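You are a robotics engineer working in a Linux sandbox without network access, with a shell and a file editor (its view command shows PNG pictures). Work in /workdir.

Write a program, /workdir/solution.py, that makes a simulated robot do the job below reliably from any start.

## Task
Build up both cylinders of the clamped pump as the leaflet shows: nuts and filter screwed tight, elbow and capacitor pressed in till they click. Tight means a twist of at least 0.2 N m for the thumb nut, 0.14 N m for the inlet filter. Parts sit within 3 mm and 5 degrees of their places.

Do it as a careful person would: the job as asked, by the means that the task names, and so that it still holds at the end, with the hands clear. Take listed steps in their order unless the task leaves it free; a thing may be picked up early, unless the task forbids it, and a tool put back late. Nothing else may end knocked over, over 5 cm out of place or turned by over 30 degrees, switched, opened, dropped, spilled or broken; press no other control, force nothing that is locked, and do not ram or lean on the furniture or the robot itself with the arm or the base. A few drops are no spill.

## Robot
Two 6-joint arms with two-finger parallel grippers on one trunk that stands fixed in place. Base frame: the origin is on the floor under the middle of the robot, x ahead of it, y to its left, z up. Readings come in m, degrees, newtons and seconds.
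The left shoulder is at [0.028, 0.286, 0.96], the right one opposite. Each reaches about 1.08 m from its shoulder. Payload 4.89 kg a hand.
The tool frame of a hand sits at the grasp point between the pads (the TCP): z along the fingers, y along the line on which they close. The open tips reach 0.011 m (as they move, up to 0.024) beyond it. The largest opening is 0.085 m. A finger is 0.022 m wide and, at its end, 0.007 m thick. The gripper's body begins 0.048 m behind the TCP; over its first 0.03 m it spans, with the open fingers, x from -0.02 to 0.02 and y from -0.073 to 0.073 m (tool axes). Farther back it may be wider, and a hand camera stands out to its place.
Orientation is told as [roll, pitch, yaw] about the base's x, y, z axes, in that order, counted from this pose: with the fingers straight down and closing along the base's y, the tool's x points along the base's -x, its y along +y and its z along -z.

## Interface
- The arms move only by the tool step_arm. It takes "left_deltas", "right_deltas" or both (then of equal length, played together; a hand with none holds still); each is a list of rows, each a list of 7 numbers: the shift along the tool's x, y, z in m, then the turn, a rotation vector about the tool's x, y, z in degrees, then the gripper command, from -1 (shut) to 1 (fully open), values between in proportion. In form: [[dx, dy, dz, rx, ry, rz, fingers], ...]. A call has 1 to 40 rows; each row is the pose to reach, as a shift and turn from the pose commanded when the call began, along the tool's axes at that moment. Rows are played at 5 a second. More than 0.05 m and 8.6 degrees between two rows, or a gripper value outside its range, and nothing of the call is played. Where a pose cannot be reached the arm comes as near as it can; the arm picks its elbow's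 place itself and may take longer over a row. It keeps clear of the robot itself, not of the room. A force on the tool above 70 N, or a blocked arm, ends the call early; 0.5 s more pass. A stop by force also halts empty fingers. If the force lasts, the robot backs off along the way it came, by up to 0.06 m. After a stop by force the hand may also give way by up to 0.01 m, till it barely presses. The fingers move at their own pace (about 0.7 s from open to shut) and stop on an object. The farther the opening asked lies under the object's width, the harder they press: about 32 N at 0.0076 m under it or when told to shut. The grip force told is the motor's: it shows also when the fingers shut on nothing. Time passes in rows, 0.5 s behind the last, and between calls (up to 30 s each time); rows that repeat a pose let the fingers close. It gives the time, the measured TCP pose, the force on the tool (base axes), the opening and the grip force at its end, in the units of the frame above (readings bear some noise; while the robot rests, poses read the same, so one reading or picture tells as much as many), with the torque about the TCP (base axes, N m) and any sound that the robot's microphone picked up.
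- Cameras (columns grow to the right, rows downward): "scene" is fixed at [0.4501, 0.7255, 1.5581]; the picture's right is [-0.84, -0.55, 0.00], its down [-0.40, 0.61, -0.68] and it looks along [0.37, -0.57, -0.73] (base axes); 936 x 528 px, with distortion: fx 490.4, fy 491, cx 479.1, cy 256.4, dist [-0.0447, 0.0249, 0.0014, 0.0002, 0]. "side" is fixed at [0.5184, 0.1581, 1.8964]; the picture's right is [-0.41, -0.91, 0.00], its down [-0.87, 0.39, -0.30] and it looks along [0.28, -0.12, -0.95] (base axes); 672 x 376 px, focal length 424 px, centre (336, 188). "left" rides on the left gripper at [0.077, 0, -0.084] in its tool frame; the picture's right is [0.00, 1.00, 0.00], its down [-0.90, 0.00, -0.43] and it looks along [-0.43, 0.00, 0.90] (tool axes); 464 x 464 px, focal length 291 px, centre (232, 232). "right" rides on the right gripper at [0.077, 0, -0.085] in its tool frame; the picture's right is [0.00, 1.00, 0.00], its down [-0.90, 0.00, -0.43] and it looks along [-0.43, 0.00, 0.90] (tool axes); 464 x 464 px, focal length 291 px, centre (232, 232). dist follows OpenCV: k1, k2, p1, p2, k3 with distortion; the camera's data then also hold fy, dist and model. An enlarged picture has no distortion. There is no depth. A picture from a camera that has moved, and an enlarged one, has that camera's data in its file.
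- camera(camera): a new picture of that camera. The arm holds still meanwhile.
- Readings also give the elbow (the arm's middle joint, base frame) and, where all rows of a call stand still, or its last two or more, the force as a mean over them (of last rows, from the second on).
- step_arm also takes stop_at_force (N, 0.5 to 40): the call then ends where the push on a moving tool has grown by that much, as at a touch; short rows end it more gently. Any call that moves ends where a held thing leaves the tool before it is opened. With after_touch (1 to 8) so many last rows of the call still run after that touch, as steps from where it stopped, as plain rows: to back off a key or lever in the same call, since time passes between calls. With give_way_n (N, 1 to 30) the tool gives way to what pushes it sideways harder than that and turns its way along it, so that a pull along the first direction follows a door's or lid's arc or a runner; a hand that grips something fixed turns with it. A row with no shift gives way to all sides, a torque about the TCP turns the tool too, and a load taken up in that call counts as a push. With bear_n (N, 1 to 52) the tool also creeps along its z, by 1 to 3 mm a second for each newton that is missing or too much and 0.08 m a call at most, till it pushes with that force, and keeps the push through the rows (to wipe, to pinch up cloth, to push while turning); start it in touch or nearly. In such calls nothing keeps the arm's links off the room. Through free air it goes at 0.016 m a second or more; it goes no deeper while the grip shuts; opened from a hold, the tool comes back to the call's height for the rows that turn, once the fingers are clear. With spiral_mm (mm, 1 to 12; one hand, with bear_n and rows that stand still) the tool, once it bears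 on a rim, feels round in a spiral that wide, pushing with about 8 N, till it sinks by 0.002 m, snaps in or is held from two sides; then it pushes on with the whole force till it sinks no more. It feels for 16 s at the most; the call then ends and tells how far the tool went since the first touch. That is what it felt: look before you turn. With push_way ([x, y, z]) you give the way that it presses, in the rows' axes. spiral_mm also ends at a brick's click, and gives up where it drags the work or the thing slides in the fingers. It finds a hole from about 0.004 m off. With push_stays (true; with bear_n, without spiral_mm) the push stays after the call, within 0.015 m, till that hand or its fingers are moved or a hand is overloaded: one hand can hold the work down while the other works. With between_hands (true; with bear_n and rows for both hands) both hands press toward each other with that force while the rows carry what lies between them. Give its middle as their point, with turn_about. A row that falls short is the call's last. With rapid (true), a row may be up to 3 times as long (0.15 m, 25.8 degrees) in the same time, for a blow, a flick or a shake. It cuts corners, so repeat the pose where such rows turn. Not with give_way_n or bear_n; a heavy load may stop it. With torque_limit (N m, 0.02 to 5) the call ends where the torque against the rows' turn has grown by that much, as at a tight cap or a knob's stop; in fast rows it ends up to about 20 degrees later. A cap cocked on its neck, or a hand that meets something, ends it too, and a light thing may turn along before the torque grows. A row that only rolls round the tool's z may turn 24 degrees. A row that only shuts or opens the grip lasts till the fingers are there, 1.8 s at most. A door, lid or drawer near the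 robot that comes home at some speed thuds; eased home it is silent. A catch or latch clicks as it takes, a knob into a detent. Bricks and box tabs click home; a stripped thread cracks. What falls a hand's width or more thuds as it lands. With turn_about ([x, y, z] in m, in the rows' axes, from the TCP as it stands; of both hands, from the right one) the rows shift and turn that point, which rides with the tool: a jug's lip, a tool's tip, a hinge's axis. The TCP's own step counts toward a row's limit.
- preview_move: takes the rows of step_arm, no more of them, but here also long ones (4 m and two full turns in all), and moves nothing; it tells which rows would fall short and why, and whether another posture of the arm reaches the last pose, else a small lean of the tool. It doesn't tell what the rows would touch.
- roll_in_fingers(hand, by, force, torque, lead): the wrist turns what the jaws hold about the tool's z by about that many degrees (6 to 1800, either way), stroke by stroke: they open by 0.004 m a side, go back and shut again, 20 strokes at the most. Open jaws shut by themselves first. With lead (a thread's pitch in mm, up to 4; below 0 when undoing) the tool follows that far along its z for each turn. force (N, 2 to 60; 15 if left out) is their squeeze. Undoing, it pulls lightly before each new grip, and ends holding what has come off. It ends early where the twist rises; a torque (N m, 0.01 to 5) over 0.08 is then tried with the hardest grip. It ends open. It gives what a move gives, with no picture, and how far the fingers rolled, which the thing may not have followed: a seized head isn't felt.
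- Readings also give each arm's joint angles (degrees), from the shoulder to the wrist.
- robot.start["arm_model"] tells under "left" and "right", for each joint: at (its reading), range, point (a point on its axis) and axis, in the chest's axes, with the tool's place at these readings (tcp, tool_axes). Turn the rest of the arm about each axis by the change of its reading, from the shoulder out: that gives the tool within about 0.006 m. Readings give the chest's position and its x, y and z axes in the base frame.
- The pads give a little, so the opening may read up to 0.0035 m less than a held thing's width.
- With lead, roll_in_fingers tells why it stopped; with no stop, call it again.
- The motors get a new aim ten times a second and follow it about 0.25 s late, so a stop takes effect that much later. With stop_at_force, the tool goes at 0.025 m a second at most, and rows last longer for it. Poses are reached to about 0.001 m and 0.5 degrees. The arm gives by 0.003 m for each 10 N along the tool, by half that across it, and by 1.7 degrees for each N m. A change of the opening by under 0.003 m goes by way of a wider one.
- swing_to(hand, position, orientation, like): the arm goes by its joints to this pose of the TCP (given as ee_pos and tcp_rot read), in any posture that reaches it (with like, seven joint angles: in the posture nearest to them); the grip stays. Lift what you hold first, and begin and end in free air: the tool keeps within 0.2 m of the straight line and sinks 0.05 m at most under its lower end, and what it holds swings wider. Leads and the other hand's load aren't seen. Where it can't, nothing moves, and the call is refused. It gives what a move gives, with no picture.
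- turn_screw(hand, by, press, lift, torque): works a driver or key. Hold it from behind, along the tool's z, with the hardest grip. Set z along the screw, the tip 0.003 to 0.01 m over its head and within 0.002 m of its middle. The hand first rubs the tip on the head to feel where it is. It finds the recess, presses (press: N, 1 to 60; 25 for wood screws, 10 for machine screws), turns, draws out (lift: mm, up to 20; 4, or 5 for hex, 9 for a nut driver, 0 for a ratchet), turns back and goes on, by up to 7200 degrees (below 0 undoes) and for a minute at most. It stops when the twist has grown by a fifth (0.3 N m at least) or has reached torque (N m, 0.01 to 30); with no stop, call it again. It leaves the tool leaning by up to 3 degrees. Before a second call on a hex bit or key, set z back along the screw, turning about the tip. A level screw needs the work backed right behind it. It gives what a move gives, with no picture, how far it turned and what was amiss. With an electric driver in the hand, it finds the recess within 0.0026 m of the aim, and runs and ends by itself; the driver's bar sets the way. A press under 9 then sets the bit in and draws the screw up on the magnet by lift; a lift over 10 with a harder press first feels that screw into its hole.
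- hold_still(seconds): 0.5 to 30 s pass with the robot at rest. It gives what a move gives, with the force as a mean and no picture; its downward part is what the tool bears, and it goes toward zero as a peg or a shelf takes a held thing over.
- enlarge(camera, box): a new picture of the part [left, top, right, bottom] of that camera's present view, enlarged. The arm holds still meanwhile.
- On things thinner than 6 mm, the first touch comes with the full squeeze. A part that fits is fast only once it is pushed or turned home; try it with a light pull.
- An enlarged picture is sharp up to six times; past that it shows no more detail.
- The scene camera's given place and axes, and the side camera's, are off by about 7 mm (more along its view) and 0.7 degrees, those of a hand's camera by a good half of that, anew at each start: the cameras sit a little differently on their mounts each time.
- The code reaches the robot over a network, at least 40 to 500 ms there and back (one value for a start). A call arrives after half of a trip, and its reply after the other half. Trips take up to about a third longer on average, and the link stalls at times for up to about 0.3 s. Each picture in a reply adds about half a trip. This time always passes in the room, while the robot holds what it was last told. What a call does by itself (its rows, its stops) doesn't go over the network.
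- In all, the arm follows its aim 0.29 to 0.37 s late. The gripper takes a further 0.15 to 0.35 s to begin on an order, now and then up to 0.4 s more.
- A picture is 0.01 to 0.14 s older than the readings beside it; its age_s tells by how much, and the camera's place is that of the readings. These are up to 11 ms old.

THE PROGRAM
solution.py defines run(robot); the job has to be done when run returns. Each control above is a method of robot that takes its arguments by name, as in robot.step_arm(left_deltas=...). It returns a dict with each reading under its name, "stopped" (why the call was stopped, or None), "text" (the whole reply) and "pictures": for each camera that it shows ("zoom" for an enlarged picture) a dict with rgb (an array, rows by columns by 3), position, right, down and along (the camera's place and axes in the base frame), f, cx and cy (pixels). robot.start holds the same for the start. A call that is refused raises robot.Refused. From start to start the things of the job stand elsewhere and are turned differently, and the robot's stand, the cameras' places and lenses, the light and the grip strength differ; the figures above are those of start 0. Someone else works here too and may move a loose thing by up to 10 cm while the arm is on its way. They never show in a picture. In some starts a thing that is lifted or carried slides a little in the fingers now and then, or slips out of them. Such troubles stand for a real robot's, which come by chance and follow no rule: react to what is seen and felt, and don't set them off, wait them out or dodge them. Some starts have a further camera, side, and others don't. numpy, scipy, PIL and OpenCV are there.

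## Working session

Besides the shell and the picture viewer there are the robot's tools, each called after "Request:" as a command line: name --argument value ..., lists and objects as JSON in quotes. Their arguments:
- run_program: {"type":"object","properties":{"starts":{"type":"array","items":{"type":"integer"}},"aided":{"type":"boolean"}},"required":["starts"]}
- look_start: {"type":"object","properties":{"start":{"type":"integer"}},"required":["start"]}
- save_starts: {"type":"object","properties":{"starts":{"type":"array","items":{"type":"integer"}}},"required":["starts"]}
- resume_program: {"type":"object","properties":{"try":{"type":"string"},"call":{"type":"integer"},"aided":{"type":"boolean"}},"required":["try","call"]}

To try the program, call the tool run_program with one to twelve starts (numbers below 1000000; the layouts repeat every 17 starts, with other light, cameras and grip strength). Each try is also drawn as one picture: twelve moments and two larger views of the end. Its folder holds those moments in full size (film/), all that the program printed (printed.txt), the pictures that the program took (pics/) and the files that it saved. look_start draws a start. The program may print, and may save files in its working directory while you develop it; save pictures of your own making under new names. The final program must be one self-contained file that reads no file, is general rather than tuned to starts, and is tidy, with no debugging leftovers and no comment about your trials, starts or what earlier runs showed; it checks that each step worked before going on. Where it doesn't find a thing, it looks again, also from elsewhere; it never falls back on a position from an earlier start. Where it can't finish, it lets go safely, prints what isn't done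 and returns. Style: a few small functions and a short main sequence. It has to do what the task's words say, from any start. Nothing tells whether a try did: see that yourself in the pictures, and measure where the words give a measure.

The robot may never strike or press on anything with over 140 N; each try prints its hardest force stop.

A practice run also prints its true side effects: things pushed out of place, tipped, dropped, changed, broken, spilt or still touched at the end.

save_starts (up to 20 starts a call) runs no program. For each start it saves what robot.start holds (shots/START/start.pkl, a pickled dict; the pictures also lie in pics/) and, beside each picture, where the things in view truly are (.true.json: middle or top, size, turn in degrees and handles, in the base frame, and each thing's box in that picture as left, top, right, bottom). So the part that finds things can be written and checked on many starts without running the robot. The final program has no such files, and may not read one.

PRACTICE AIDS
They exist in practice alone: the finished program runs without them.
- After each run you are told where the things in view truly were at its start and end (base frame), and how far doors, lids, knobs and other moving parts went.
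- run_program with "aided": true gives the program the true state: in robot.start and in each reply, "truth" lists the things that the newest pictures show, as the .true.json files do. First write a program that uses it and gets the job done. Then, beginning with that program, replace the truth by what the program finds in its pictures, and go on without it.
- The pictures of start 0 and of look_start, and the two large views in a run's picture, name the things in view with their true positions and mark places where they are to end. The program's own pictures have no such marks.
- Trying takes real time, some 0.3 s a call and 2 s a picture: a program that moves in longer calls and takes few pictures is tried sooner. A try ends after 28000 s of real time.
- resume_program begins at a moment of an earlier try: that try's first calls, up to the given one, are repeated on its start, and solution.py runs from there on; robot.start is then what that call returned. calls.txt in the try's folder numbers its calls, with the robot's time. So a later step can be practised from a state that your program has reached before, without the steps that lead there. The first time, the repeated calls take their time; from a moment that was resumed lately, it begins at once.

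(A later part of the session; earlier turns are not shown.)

```bash
cd /workdir; ls; wc -l src/*; cat build.sh; cat src/a_head.py src/b_shapes.py
```

```text
ba.py
base.py
build.sh
ev.sh
exp
lg.py
m1.py
m2.py
meas.py
nt.sh
old
pics
pm.py
rect.py
runs
sheet.py
shots
solution.py
src
start0
sub.py
t1.py
t10.py
t11.py
t12.py
t13.py
t14.py
t15.py
t16.py
t17.py
t18.py
t19.py
t2.py
t20.py
t21.py
t22.py
t23.py
t24.py
t25.py
t26.py
t27.py
t28.py
t29.py
t3.py
t30.py
t31.py
t32.py
t33.py
t34.py
t35.py
t36.py
t37.py
t38.py
t39.py
t4.py
t40.py
t41.py
t5.py
t6.py
t7.py
t8.py
t9.py
tmp
tr.sh
tv.py
vs.py
vw.py
   85 src/a_head.py
  246 src/b_shapes.py
  148 src/c_vision.py
  194 src/d_arm.py
  231 src/e_bench.py
  178 src/f_survey.py
  290 src/g_plan.py
  327 src/h_hands.py
   30 src/x_run.py
   58 src/z_dev.py
 1787 total
#!/bin/bash
# usage: [X=experiment.py] build.sh [run step [until]]
cd /workdir
R=None; [ -n "$1" ] && [ "$1" != - ] && R="'$(ls /workdir/runs/$1/state_$(printf %02d $2)_*.pkl)'"
( cat src/[a-w]_*.py src/z_dev.py; echo "RESUME, UNTIL = $R, ${3:-None}"; cat src/x_run.py $X ) > solution.py
python -c "import ast;ast.parse(open('solution.py').read())" && wc -l solution.py && echo $R
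"""Builds up both cylinders of the clamped pump, in the order of the leaflet.

Poses are 4x4 matrices and lengths are metres, but the drawings of the parts are in mm.
A part's frame has its origin under its middle, z up, and x along the line on which it is gripped.
The pump's frame lies on the bench under its middle, with x to its back and y to its left.
"""
import re
from contextlib import suppress
from dataclasses import dataclass, replace
from functools import lru_cache
from itertools import chain, product

import cv2
import numpy as np
from scipy import fft, ndimage
from scipy.optimize import least_squares
from scipy.spatial import ConvexHull, cKDTree
from scipy.spatial.distance import cdist
from scipy.spatial.transform import Rotation

MM = 0.001
UP = np.array([0.0, 0.0, 1.0])
DOWN = np.diag([-1.0, 1.0, -1.0, 1.0])       # the tool with its fingers straight down


# ---------------------------------------------------------------- poses

def pose(place=(0, 0, 0), turn=(0, 0, 0)):
    """A pose from a place and a rotation vector in degrees."""
    matrix = np.eye(4)
    matrix[:3, :3] = Rotation.from_rotvec(turn, degrees=True).as_matrix()
    matrix[:3, 3] = place
    return matrix


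def spun(yaw):
    return pose(turn=(0, 0, yaw))


def raised(frame, height):
    return pose(UP * height) @ frame


def turned(frame, yaw):
    """The pose, turned about the vertical through its origin."""
    return pose(frame[:3, 3]) @ spun(yaw) @ pose(-frame[:3, 3]) @ frame


def between(a, b):
    """The shift and the rotation vector (degrees) that lead from pose a to b, in a's axes."""
    step = np.linalg.solve(a, b)
    return np.r_[step[:3, 3], Rotation.from_matrix(step[:3, :3]).as_rotvec(degrees=True)]


def carry(frame, points):
    return np.asarray(points) @ frame[:3, :3].T + frame[:3, 3]


def unit(vectors):
    return vectors / (np.linalg.norm(vectors, axis=-1, keepdims=True) + 1e-12)


def yaw_of(frame):
    return np.degrees(np.arctan2(frame[1, 0], frame[0, 0]))


def tilt_of(frame):
    return np.degrees(np.arccos(np.clip(frame[2, 2], -1, 1)))


def wrapped(angle):
    return (angle + 180) % 360 - 180


def close_to(a, b, shift, turn):
    """Whether two poses differ by less than this many mm and degrees."""
    change = between(a, b)
    return np.linalg.norm(change[:3]) < shift * MM and np.linalg.norm(change[3:]) < turn


def apart(a, b):
    """The level distance of two poses."""
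    return np.linalg.norm(a[:2, 3] - b[:2, 3])


# ---------------------------------------------------------------- what the things look like

# A tint weighs red, green and blue so that the inside of an edge comes out higher than the outside.
LIGHT, DARK = (0.33, 0.34, 0.33), (-0.33, -0.34, -0.33)
RED, BLUE, BRASS, COPPER = (1, -1, 0), (-1, 0, 1), (0.7, 0.3, -1), (1, -1.3, 0)
NOT_GREEN = (0.75, -1.5, 0.75)
ANY = None      # any change of colour counts


@dataclass
class Edge:
    """A visible edge: points with outward normals. With a wall under it, it shows the wall's foot
    on the near side; the wall of a hole (below 0) shows its foot on the far side."""
    points: np.ndarray
    normals: np.ndarray
    tint: tuple
    wall: float = 0.0

    def seen_from(self, eye):
        """Its points as they show from there, and the directions across them and the line of sight."""
        sight = self.points - eye
        wall_shows = self.wall * np.sum(sight * self.normals, axis=1) < 0
        across = unit(np.cross(np.cross(UP, self.normals), sight))
        across *= np.sign(np.sum(across * self.normals, axis=1, keepdims=True))
        return self.points - np.outer(wall_shows, abs(self.wall) * UP), across


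@dataclass(eq=False)
class Silhouette:
    """The silhouette of a body made of convex pieces, each given by its corners."""
    pieces: list
    tint: tuple

    def seen_from(self, eye):
        return self.contour(*np.round(eye / 0.004) * 0.004)

    @lru_cache(maxsize=500)
    def contour(self, *eye):
        ahead = unit(self.pieces[0].mean(axis=0) - eye)
        right = unit(np.cross(ahead, (0.36, 0.48, 0.8)))
        axes = np.c_[right, np.cross(ahead, right)]

        def flat(points):
            return (points - eye) @ axes / ((points - eye) @ ahead)[:, None]

        hulls, found = [ConvexHull(flat(piece)) for piece in self.pieces], []
        count = (40 + 16 * len(hulls)) / sum(hull.area for hull in hulls)
        for piece, hull in zip(self.pieces, hulls):
            order = np.r_[hull.vertices, hull.vertices[0]]
            run = np.r_[0, np.cumsum(np.linalg.norm(np.diff(hull.points[order], axis=0), axis=1))]
            marks = np.arange(0.5 / count, run[-1], 1 / count)
            points = np.stack([np.interp(marks, run, axis) for axis in piece[order].T], axis=1)
            across = unit(np.cross(np.diff(piece[order], axis=0)[np.searchsorted(run, marks) - 1], points - eye))
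            outside = np.ones(len(points), bool)
            for other in hulls:
                if other is not hull:
                    outside &= (flat(points + MM * across) @ other.equations[:, :2].T + other.equations[:, 2]).max(axis=1) > 0
            found.append((points[outside], across[outside]))
        return tuple(map(np.vstack, zip(*found)))


def ring(radius, z, tint, at=((0, 0),), **more):
    angles = np.linspace(0, 2 * np.pi, int(np.clip(4 * radius, 16, 64)), endpoint=False)
    normals = np.c_[np.cos(angles), np.sin(angles), 0 * angles]
    points = np.vstack([normals * radius + (x, y, z) for x, y in at])
    return Edge(points * MM, np.tile(normals, (len(at), 1)), tint, **more)


def oblong(width, length, corner, z, tint, **more):
    """The outline of a rectangle with round corners."""
    core = np.array([width / 2 - corner, length / 2 - corner, 0])
    points, normals = [], []
    for quarter in range(4):
        arc = np.radians(90 * quarter + np.array([0, 22.5, 45, 67.5, 90]))
        arc = np.c_[np.cos(arc), np.sin(arc), 0 * arc]
        start = core * np.sign(arc[2])
        end = core * np.sign(np.cross(UP, arc[2]))
        count = int(np.ceil(64 * np.linalg.norm(end - start) / (2 * width + 2 * length)))
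        side = [start + (end - start) * (k + 0.5) / count + corner * arc[4] for k in range(count)]
        bend = arc[1:4] if corner > 2 else arc[:0]
        points += list(start + corner * bend) + side
        normals += list(bend) + [arc[4]] * count
    return Edge((np.array(points) + z * UP) * MM, np.array(normals), tint, **more)


def drum(radius, low, high, at=(0, 0)):
    return np.vstack([ring(radius, z, ANY, at=(at,)).points for z in (low, high)])


def tube(radius, start, end, z):
    """A drum that lies along y."""
    return drum(radius, start, end, at=(0, z))[:, (0, 2, 1)]


def slab(width, length, corner, low, high):
    return np.vstack([oblong(width, length, corner, z, ANY).points for z in (low, high)])


def stud_holes(z):
    return ring(3.35, z, DARK, at=((0, 34), (0, -34)))


def pipe_pieces():
    hoops = [carry(pose(np.array([0, 39.2, 21.8]) * MM, (-bend, 0, 0)), tube(5.65, 0, 0, 12.3)) for bend in np.linspace(0, 90, 5)]
    leg = [drum(*sizes, at=(0, 51.5)) for sizes in ((5.65, 13, 21.8), (7.1, 10, 13), (4.5, 0.4, 10))]
    end = [np.vstack(pair) for pair in zip(hoops, hoops[1:])] + leg
    return [tube(5.65, -39.2, 39.2, 34.1)] + end + [piece * (1, -1, 1) for piece in end]


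@dataclass
class Grip:
    """Where fingers close on a part: its width there, and how high over its foot the tips stay (mm).
    `turn` takes the line of closing from the part's x to another way."""
    width: float
    tips: float
    y: float = 0.0
    turn: tuple = (0, 0, 0)
    cost: float = 0.0


@dataclass
class Kind:
    count: int
    size: tuple             # mm
    turns: int              # the turn after which it looks the same, 0 if it is round
    body: list              # its convex pieces
    grips: list
    top: list               # the edges that show from above,
    side: list = ()         # those that show from elsewhere,
    above: list = ()        # and besides them from a little above
    below: list = ()        # or from below
    lies: list = ()         # the turns from upright in which it may come to rest
    perch: float = 0.0      # how high over the bench it waits, in mm
    bar: float = 0.0        # how high the round bar lies about which it can roll in the fingers, in mm

    @property
    def thin(self):
        return self.size[2] < 3


UPRIGHT, OVER = (0, 0, 0), (180, 0, 0)
SIDE, OTHER_SIDE, EDGE, OTHER_EDGE = (90, 0, 0), (-90, 0, 0), (0, 90, 0), (0, -90, 0)
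CAN = np.vstack([drum(15, 1, 53.5), drum(13.5, 0, 55)])
SLEEVE = [drum(25, 0, 34)]
PLATE = [slab(56, 86, 14, 0, 10), slab(5, 10, 1, 10, 19)]
REED = [slab(14, 40, 6.9, 0, 1)]
KEEPER = [slab(14, 32, 4.5, 0, 6)]
HEAD = [slab(56, 86, 14, 0, 22), drum(9.5, 22, 26, at=(-14, 0))]
NUT = [drum(12.4, 3.3, 11.7), drum(7, 0, 3)]
ELBOW = [np.vstack([slab(15.7, 15.7, 2.1, 10.3, 29.5), slab(12, 12, 2.1, 9.3, 30.7)]), drum(4.5, 0, 10), tube(6.8, 20.8, 22.7, 23)]
FILTER = [np.vstack([drum(16, 21, 44), drum(15, 20, 47)]), drum(7.6, 8, 20), drum(4.5, 0, 8)]
PIPE = pipe_pieces()
COLLAR = Silhouette(ELBOW[2:], BLUE)
REED_SLOT = oblong(6, 11, 0.5, 1, ANY, wall=-MM)
PISTON_EDGES = [ring(3.8, 0, DARK), ring(21, -1, BRASS, wall=4 * MM), ring(18.6, -0.5, BLUE)]


def head_kind(boss):
    return Kind(1, (56, 86, 26), 360, HEAD, [Grip(56, 5)],
                top=[oblong(56, 86, 14, 22, NOT_GREEN, wall=22 * MM), ring(9.5, 26, boss, at=((-14, 0),), wall=4 * MM),
                     ring(5.4, 22, DARK, at=((14, 0),)), stud_holes(22)],
                side=[Silhouette(HEAD, ANY)], above=[Silhouette(HEAD[1:], boss)],
                below=[oblong(38, 48, 4, 0, DARK), stud_holes(0)], lies=[OVER, SIDE, OTHER_SIDE])


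KINDS = {
    "capacitor": Kind(
        1, (30, 30, 62), 0, [CAN], [Grip(30, 26), Grip(30, 38, cost=0.7)],
        top=[ring(13, 54.6, DARK), ring(15, 53.5, LIGHT)],
        side=[Silhouette([CAN], ANY), Silhouette([drum(15, 31, 47)], BLUE)], lies=[SIDE]),
    "sleeve": Kind(
        2, (50, 50, 34), 0, SLEEVE, [Grip(50, 8), Grip(50, 19, cost=0.7)],
        top=[ring(24.8, 33.7, (1.1, -1.2, 1.1)), ring(22, 33, DARK)], side=[Silhouette(SLEEVE, ANY)], lies=[SIDE]),
    "plate": Kind(
        2, (56, 86, 10), 180, PLATE, [Grip(56, 2.5)],
        top=[oblong(55.6, 85.6, 14, 10, LIGHT), stud_holes(10),
             ring(3.6, 10.4, DARK, at=((12.5, 0), (-12.5, 0), (0, 13.5), (0, -13.5)))],
        side=[Silhouette(PLATE, ANY)], below=[stud_holes(0)], lies=[OVER, SIDE]),
    "reed": Kind(
        2, (14, 40, 1), 180, REED, [Grip(14, -3.5)],
        top=[oblong(14, 40, 6.9, 1, BLUE, wall=MM), REED_SLOT], side=[Silhouette(REED, BLUE), REED_SLOT], perch=21),
    "keeper": Kind(
        2, (14, 32, 7), 180, KEEPER, [Grip(14, 1), Grip(32, 1, turn=(0, 0, 90), cost=3)],
        top=[oblong(13.6, 31, 4.5, 5.5, BRASS), oblong(6.2, 11.2, 0.5, 6.5, BLUE)],
        side=[Silhouette(KEEPER, BRASS)], lies=[EDGE], perch=21),
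    "gasket": Kind(
        2, (56, 86, 2), 180, [slab(56, 86, 14, 0, 2)], [Grip(56, -4.5)],
        top=[oblong(56, 86, 14, 2, RED, wall=2 * MM), oblong(38, 48, 5, 2, (-1, 1, 0), wall=-2 * MM)], perch=21),
    "inlet head": head_kind(BLUE),
    "outlet head": head_kind(RED),
    "nut": Kind(
        4, (25, 25, 12), 0, NUT, [Grip(25, 3.5)],
        top=[ring(12.2, 11.8, BRASS), ring(3.3, 12, DARK)],
        side=[Silhouette(NUT, BRASS)], below=[ring(3.3, 0, DARK)], lies=[OVER, SIDE]),
    "elbow": Kind(
        1, (16, 46, 31), 360, ELBOW,
        [Grip(16, 13), Grip(16, 19, cost=0.5), Grip(28, 12.5, y=6, turn=(0, 0, 90), cost=1)],
        top=[oblong(15.7, 15.7, 1, 29, BRASS), COLLAR],
        side=[Silhouette(ELBOW[:2], BRASS), COLLAR], lies=[EDGE, OTHER_EDGE, SIDE, OVER]),
    "filter": Kind(
        1, (32, 32, 47), 0, FILTER, [Grip(32, 23)],
        top=[ring(11, 47.3, BRASS), ring(16, 44, DARK, wall=24 * MM)],
        side=[Silhouette(FILTER[:1], ANY), Silhouette(FILTER[1:], BRASS)], lies=[SIDE, OVER]),
    "pipe": Kind(
        1, (12, 118, 40), 180, PIPE,
        [Grip(11.5, 28.1, turn=(0, roll, 0), cost=min(abs(roll) / 10, 2)) for roll in range(-90, 91, 10)],
        top=[Silhouette(PIPE, COPPER)], lies=[(0, 94, 0)], bar=34.1),
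}


@dataclass
class Seat:
    """Where a part belongs on the pump (mm and degrees), how high over that it first meets
    something on its way down, and how it is made fast."""
    name: str
    x: float
    y: float
    z: float
    yaw: float
    entry: float
    click: bool = False
    twist: float = 0.0
    pitch: float = 0.0

    @property
    def frame(self):
        return pose(np.array([self.x, self.y, self.z]) * MM) @ spun(self.yaw)


LEFT, RIGHT = 65.5, -65.5
LEAFLET = [
    Seat("capacitor", -68, 0, 55, 0, 18, click=True),
    *(Seat("sleeve", 0, y, 122, 0, 29) for y in (LEFT, RIGHT)),
    *(Seat("plate", 0, y, 156, 90, 41) for y in (LEFT, RIGHT)),
    *(Seat("reed", 0, y, 166, 90, 9) for y in (LEFT, RIGHT)),
    *(Seat("keeper", 0, y, 167, 90, 8) for y in (LEFT, RIGHT)),
    *(Seat("gasket", 0, y, 166, 90, 31) for y in (LEFT, RIGHT)),
    Seat("inlet head", 0, LEFT, 168, -90, 29),
    Seat("outlet head", 0, RIGHT, 168, 90, 29),
    *(Seat("nut", x, y, 190, 0, 7, twist=0.2, pitch=1) for y in (LEFT, RIGHT) for x in (34, -34)),
    Seat("elbow", 0, RIGHT - 14, 185, 180, 9, click=True),
    Seat("filter", 0, LEFT + 14, 185, 0, 9, twist=0.14, pitch=1.5),
    Seat("pipe", 0, 0, 180, 0, 10),
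]
```

```bash
cd /workdir; cat src/c_vision.py src/d_arm.py
```

```text
# ---------------------------------------------------------------- seeing

class View:
    """A picture with its camera's pose (axes: right, down, along)."""

    def __init__(self, picture, camera):
        self.camera, self.focal = camera, picture["f"]
        self.middle = np.array([picture["cx"], picture["cy"]]) - 0.5
        self.rgb = picture["rgb"]
        self.smooth = cv2.GaussianBlur(self.rgb.astype(np.float32), (0, 0), 0.6)

    def pixels(self, points):
        local = carry(np.linalg.inv(self.camera), points)
        return self.middle + self.focal * local[..., :2] / np.maximum(local[..., 2:], 1e-6)

    def shows(self, points):
        pixels = self.pixels(points)
        return np.all((pixels > 2) & (pixels < np.array(self.rgb.shape[1::-1]) - 3), axis=-1)

    def grain(self, point):
        """The size of a pixel at this point."""
        return (point - self.camera[:3, 3]) @ self.camera[:3, 2] / self.focal

    def colours(self, points, blur=0.0):
        image = cv2.GaussianBlur(self.smooth, (0, 0), blur) if blur else self.smooth
        return cv2.remap(image, self.pixels(points).astype(np.float32), None, cv2.INTER_LINEAR,
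                         borderMode=cv2.BORDER_REPLICATE)

    def cast(self, points, z):
        """Where the rays through these points meet the height z."""
        eye = self.camera[:3, 3]
        return eye + (points - eye) * (z - eye[2]) / (points[..., 2:] - eye[2])


def camera_of(picture):
    frame = pose(picture["position"])
    frame[:3, :3] = Rotation.from_matrix(np.c_[picture["right"], picture["down"], picture["along"]]).as_matrix()
    return frame


def outline(view, edge, frame):
    points, across = edge.seen_from(np.linalg.solve(frame, view.camera)[:3, 3])
    return carry(frame, points), across @ frame[:3, :3].T


def edges_of(name, frame, view):
    """The edges that a part shows in a view."""
    kind, facing = KINDS[name], unit(np.linalg.solve(frame, view.camera)[:3, 3])[2]
    if facing > 0.45 or not kind.side:
        return kind.top
    return [*kind.side, *(kind.above if facing > 0.05 else kind.below if facing < -0.5 else ())]


def find_edge(view, edge, frame, reach):
    """Looks across an edge for the step in its tint. Gives the points, the directions,
    how far out the step lies, and how clear it is (0 to 1)."""
    points, across = outline(view, edge, frame)
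    step = max(view.grain(frame[:3, 3]) / 2, reach / 20)
    count = int(np.ceil(reach / step)) + 3
    offsets = np.arange(-count, count + 1) * step
    colours = view.colours(points[:, None] + across[:, None] * offsets[:, None])
    colours /= colours.mean(axis=(1, 2), keepdims=True) + 20
    change = colours[:, :-4] + colours[:, 1:-3] - colours[:, 3:-1] - colours[:, 4:]
    slope = np.sqrt(np.mean(change ** 2, axis=2)) if edge.tint is ANY else change @ np.array(edge.tint)
    offsets = offsets[2:-2]
    peak = (slope[:, 1:-1] >= slope[:, :-2]) & (slope[:, 1:-1] > slope[:, 2:])
    best = 1 + np.argmax(peak * slope[:, 1:-1] / (1 + (offsets[1:-1] / reach) ** 2), axis=1)
    rows = np.arange(len(points))
    before, at, after = (slope[rows, best + k] for k in (-1, 0, 1))
    shift = offsets[best] + step * np.clip((after - before) / (2 * (2 * at - before - after) + 1e-9), -0.5, 0.5)
    clear = np.clip((at - 0.04) / 0.1, 0, 1) * peak[rows, best - 1] * view.shows(points)
    return points, across, shift, clear


def shares(sights, frame, within):
    """For pairs of a view and an edge, the share of the edge that is seen where it belongs."""
    found = [find_edge(view, edge, frame, 2 * within) for view, edge in sights]
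    return np.array([np.mean(clear * (abs(shift) < within)) for _, _, shift, clear in found])


def fit(sights, start, play, reach, axes=np.eye(4), fine=0.4 * MM):
    """Fits a thing's pose to pairs of a view and an edge. `play` tells how far it may lie from the start,
    as three lengths and three angles in these axes. Gives the pose and the share of each edge that is seen."""
    frame, fine = start, max(fine, 1.2 * sights[0][0].grain(start[:3, 3]))
    turn = np.kron(np.eye(2), axes[:3, :3].T @ start[:3, :3]) / np.array(play)[:, None]
    stiffness = turn.T @ turn
    for span in np.r_[np.geomspace(max(reach, fine), fine, 6), fine]:
        found = [find_edge(view, edge, frame, span) for view, edge in sights]
        points, across, shift, clear = map(np.concatenate, zip(*found))
        local, normal = carry(np.linalg.inv(frame), points), across @ frame[:3, :3]
        slopes = np.c_[normal, np.radians(np.cross(local, normal))]
        change, pull = np.zeros(6), stiffness @ between(start, frame)
        for _ in range(4):
            weights = clear / (1 + ((shift - slopes @ change) / (0.3 * span)) ** 2) / span ** 2
            change = np.linalg.solve(slopes.T @ (slopes * weights[:, None]) + stiffness, slopes.T @ (weights * shift) - pull)
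        frame = frame @ pose(change[:3], change[3:])
    return frame, shares(sights, frame, fine)


def grade(seen):
    return (seen.mean() + seen.min()) / 2


def slope_field(image, shade, tint):
    """The directions in which a tint falls off, as complex numbers; with any change of colour, their squares."""
    rows, columns = np.gradient(image if tint is ANY else image @ np.float32(tint)[:, None], axis=(0, 1))
    power = 2 if tint is ANY else 1
    field = np.mean((-columns - 1j * rows) ** power, axis=2)
    strength = abs(field) ** (1 / power) / shade
    return field / (abs(field) + 1e-9) * strength / (strength + 0.05), power


def search(view, edges, frame, half, turns, most):
    """Slides a thing's edges over a level square round this pose of it, and turns them about the vertical.
    Gives the likeliest places as (score, pose), and the size of the steps."""
    shape = [outline(view, edge, frame)[0] for edge in edges]
    centre, top = frame[:3, 3], np.median(shape[0][:, 2])
    size = np.linalg.norm(np.vstack(shape)[:, :2] - centre[:2], axis=1).max()
    cell = max(size / 14, half / 125, 1 * MM)
    count = fft.next_fast_len(int(2 * half / cell))
    ticks = (np.arange(count) - count // 2) * cell
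    grid = np.stack(np.meshgrid(centre[0] + ticks, centre[1] + ticks, top), axis=-1)[:, :, 0]
    image = view.colours(grid, blur=0.55 * cell / view.grain(centre))
    shade = (cv2.blur(image.mean(axis=2), (5, 5)) + 20) / np.maximum(view.shows(grid), 1e-3)
    fields, powers = zip(*(slope_field(image, shade, edge.tint) for edge in edges))
    spectra = fft.fft2(np.complex64(fields))
    poses = [turned(frame, yaw) for yaw in (np.arange(0, turns, np.degrees(1.6 * cell / size)) if turns else [0])]
    scores = []
    for trial in poses:
        kernels = np.zeros_like(spectra)
        for kernel, edge, power in zip(kernels, edges, powers):
            points, across = outline(view, edge, trial)
            points, beyond = view.cast(points, top), view.cast(points + MM * across, top)
            cells = np.round((centre - points)[:, :2] / cell).astype(int) % count
            np.add.at(kernel, (cells[:, 1], cells[:, 0]), (unit(beyond - points) @ (1, -1j, 0)) ** power / len(points))
        scores.append(fft.ifft2((fft.fft2(kernels) * spectra).mean(axis=0)).real)
    best, turn = np.max(scores, axis=0), np.argmax(scores, axis=0)
    rows, columns = np.nonzero((best == ndimage.maximum_filter(best, 9)) & (best > 0.15))
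    order = np.argsort(-best[rows, columns])[:most]
    return [(best[r, c], pose((ticks[c], ticks[r], 0)) @ poses[turn[r, c]]) for r, c in zip(rows[order], columns[order])], cell


def sightings(view, edges, frame, half, turns, most, rise=0.1 * MM):
    """The things with these edges that rest as in this pose and near it, as (grade, pose), the best first."""
    starts, cell = search(view, edges[:2], frame, half, turns, most)
    play = (0.01, 0.01, rise, 0.01, 0.01, 10)
    fits = [fit([(view, edge) for edge in edges], start, play, 2 * cell) for _, start in starts]
    return sorted(((grade(seen), frame) for frame, seen in fits), key=lambda found: -found[0])
# ---------------------------------------------------------------- the arms

class Trouble(Exception):
    """A step did not work out."""


WRIST, WRIST_LINK, ARM_OFFSET, STRETCH, FOLDED = 0.242, 0.1, 0.134, 0.806, 0.23
WIDEST = 0.085
SIGHT = np.array([0.0, -np.sin(np.radians(15)), np.cos(np.radians(15))])    # clear of the fingers in the picture


def tip_reach(opening):
    """How far the finger tips reach beyond the TCP."""
    return 0.024 - 0.058 + np.sqrt(0.058 ** 2 - (opening / 2 - 0.0055) ** 2)


@lru_cache
def hand_balls(opening):
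    """The fingers, and the rest of the hand, as balls in the tool's frame."""
    tip, side = tip_reach(opening) / MM, opening / 2 / MM
    fingers = [(x, way * (side + 3.5), tip - back, 4) for way in (-1, 1) for x in (-7.5, 0, 7.5) for back in range(4, 37, 8)]
    links = np.linspace((0, side + 12, tip - 47, 15), (0, side / 4 + 37, -68, 21), 3)
    body = [(0, 0, -68, 22), (0, 0, -135, 39), (0, 0, -165, 42), (0, 0, -195, 42), (80, 0, -94, 21), (50, 0, -108, 12)]
    body += [(26 * np.cos(angle), 26 * np.sin(angle), -108, 13) for angle in np.radians(range(0, 360, 30))]
    body += [(-49, y, z, 7) for y in (-12, 0, 12) for z in (-84, -97, -110)]
    return np.array(fingers) * MM, np.vstack([links, links * (1, -1, 1, 1), body]) * MM


def lean_and_spin(tool):
    """Splits a tool's orientation into its lean from straight down and its turn about the vertical."""
    axis = np.cross(-UP, tool[:3, 2])
    lean = unit(axis) * np.degrees(np.arctan2(np.linalg.norm(axis), -tool[2, 2]))
    return lean, yaw_of(pose(turn=-lean) @ tool @ DOWN)


class Arm:
    def __init__(self, robot, name):
        self.robot, self.name = robot, name
        self.side = 1 if name == "left" else -1
        self.base = np.add(robot.start["chest position"], robot.start["arm_model"][name]["point"][0])
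        self.sounds = []
        self.read(robot.start)
        self.aim = self.now
        self.opening = WIDEST
        picture = robot.start["pictures"][name]
        self.mount = np.linalg.solve(self.now, camera_of(picture))
        self.focal, self.size = picture["f"], picture["rgb"].shape[0]

    def read(self, reply):
        self.reply = reply
        self.sounds += re.findall(r"\w+", " ".join(re.findall(r"heard: (.*)", reply["text"])))
        self.now = pose(reply[self.name + "_ee_pos"])
        self.now[:3, :3] = Rotation.from_euler("xyz", reply[self.name + "_tcp_rot"], degrees=True).as_matrix()
        self.now = self.now @ DOWN
        self.gap = reply[self.name + "_finger_gap"]
        self.force = np.array(reply.get(self.name + "_mean force", reply[self.name + "_wrist_force"]))

    def joints(self, tool):
        """For a tool pose: the arm's pan, its sideways axis, and the two middles of its wrist."""
        wrist = tool[:3, 3] - WRIST * tool[:3, 2]
        x, y, _ = wrist - self.base
        pan = np.arctan2(y, x) + self.side * np.arcsin(min(1.0, ARM_OFFSET / np.hypot(x, y)))
        sideways = np.array([-np.sin(pan), np.cos(pan), 0.0])
        return np.degrees(pan), sideways, wrist, wrist - WRIST_LINK * unit(np.cross(tool[:3, 2], sideways))

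    def overreach(self, tool):
        _, sideways, _, inner = self.joints(tool)
        return np.linalg.norm(inner + self.side * ARM_OFFSET * sideways - self.base) - STRETCH

    def roll(self, tool):
        """The angle of the last joint."""
        _, _, wrist, inner = self.joints(tool)
        link = unit(wrist - inner)
        return np.degrees(np.arctan2(-tool[:3, 1] @ link, tool[:3, 1] @ np.cross(link, tool[:3, 2])))

    def reaches(self, tool):
        return self.overreach(tool) < 0 and abs(self.roll(tool)) < 172 and np.hypot(*(self.joints(tool)[3] - self.base)[:2]) > FOLDED

    def drawn_in(self, tool):
        """The pose, drawn toward the shoulder as far as it has to be."""
        while self.overreach(tool) > 0:
            tool = pose(unit((self.base - tool[:3, 3]) * (1, 1, 0)) * 0.005) @ tool
        return tool

    def balls(self, tool, opening):
        """The fingers, and the rest of the arm, as balls: rows of a middle and a radius."""
        _, sideways, wrist, inner = self.joints(tool)
        joint = inner + self.side * ARM_OFFSET * sideways
        forearm = [joint + unit(self.base - joint) * way for way in np.arange(0.04, 0.25, 0.04)]
        links = np.vstack([np.linspace(wrist, 1.2 * inner - 0.2 * wrist, 5), np.linspace(inner, 1.15 * joint - 0.15 * inner, 6), forearm])
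        fingers, body = (np.c_[carry(tool, balls[:, :3]), balls[:, 3]] for balls in hand_balls(opening))
        return fingers, np.vstack([body, np.c_[links, np.full(len(links), 0.044)]])

    def path(self, start, goal, stride):
        """Poses on the straight way, turning the way that the last joint allows."""
        ends = []
        for tool in (start, goal):
            lean, spin = lean_and_spin(tool)
            about = self.joints(tool)[0] + self.roll(tool)
            ends.append(np.r_[tool[:3, 3], lean, about + wrapped(spin - about)])
        change = ends[1] - ends[0]
        turn = np.linalg.norm(change[3:6]) + abs(change[6])
        count = int(max(np.linalg.norm(change[:3]) / stride, turn / 8)) + 1
        return [pose(at[:3], at[3:6]) @ spun(at[6]) @ DOWN for at in np.linspace(*ends, count + 1)[1:]]

    def play(self, poses, **options):
        """Plays poses as rows. Gives why the robot stopped, or None."""
        for first in range(0, len(poses), 21):
            batch, start = poses[first:first + 21], self.aim
            fingers = 2 * self.opening / WIDEST - 1
            rows = [[*between(start, tool).tolist(), fingers] for tool in batch]
            self.read(self.robot.step_arm(**{self.name + "_deltas": rows}, **options))
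            self.aim = self.commanded(start, batch[-1], options)
            if self.reply["stopped"]:
                return self.reply["stopped"]
        return None

    def commanded(self, start, goal, options):
        """The commanded pose after a call: the rows of the next one count from there."""
        way, miss = (goal - start)[:3, 3], between(goal, self.now)
        if self.reply["stopped"] and "stop_at_force" in options:
            return pose(unit(way) * ((self.now - goal)[:3, 3] @ unit(way))) @ goal
        if self.reply["stopped"] or "bear_n" in options or np.linalg.norm(miss[:3]) > 0.005:
            return self.now
        return goal @ pose(0.25 * miss[:3], 0.5 * miss[3:]) if np.linalg.norm(way) > 0.05 else goal

    def move(self, *goals, stride=0.045, **options):
        poses = []
        for start, goal in zip((self.aim,) + goals, goals):
            poses += self.path(start, goal, stride)
        return self.play(poses, **options)

    def go(self, *goals, stride=0.045):
        """A move through free air."""
        for way in (goals, goals[-1:]):
            stopped = self.move(*way, stride=stride)
            if stopped:
                break
            if np.linalg.norm(between(goals[-1], self.now)[:3]) < 0.005:
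                return
            note("not arrived", between(goals[-1], self.now))
        raise Trouble(f"the {self.name} arm did not arrive ({stopped})")

    def settle(self, goal, within):
        """A short move through free air, made again till the tool stands truly over the goal."""
        for _ in range(5):
            if self.move(goal, stride=0.01):
                raise Trouble(f"the {self.name} arm was stopped ({self.reply['stopped']})")
            miss = (self.now - goal)[:3, 3]
            self.aim = pose(miss) @ goal
            if np.linalg.norm(miss * (1, 1, 0.5)) < within:
                break

    def grip(self, opening):
        self.opening = min(opening, WIDEST)
        return self.play([self.aim])

    def holds_something(self):
        self.play([self.aim] * 4)
        return self.gap > self.opening + 0.002

    def bear_down(self, force, rows, **options):
        return self.play([self.aim] * rows, bear_n=force, push_way=(-self.aim[2, :3]).tolist(), **options)

    def twist(self, **given):
        """Turns what the fingers hold, stroke by stroke. Gives how many turns they made, and the twist that stopped them."""
        self.read(self.robot.roll_in_fingers(hand=self.name, **given))
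        self.aim, self.opening, why = self.now, self.gap, self.reply["stopped"] or ""
        turns = abs(float(re.search(r"fingers rolled: (-?[\d.]+)", self.reply["text"])[1])) / 360
        slipped = re.search(r"at about ([\d.]+) N m", why)
        return turns, float(slipped[1]) if slipped else given["torque"] * ("torque asked" in why)

    def look(self, point, half):
        """An enlarged view of the place within `half` of a point."""
        camera = self.now @ self.mount
        x, y, depth = carry(np.linalg.inv(camera), point)
        reach = float(np.clip(self.focal * half / depth, self.size / 12, self.size / 2 - 1))
        middle = np.clip(self.size / 2 + self.focal * np.array([x, y]) / depth, reach, self.size - reach)
        box = np.r_[middle - reach, middle + reach].tolist()
        return View(self.robot.enlarge(camera=self.name, box=box)["pictures"]["zoom"], camera)

    def sight(self, point, slant, bearing=0):
        """A line of sight to a point. At a bearing of 0 it slants away from the shoulder."""
        outward = carry(spun(bearing), unit((point - self.base) * (1, 1, 0)))
        return outward * np.sin(np.radians(slant)) - UP * np.cos(np.radians(slant))

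    def facing(self, point, sight, distance, spin):
        """The tool pose from which the camera sees a point along this line."""
        x, y, _ = point - self.base
        tool = spun(np.degrees(np.arctan2(y, x)) + spin) @ DOWN
        tool[:3, :3] = Rotation.align_vectors(sight, (tool @ self.mount)[:3, :3] @ SIGHT)[0].as_matrix() @ tool[:3, :3]
        return pose(point - distance * sight - (tool @ self.mount)[:3, 3]) @ tool
```

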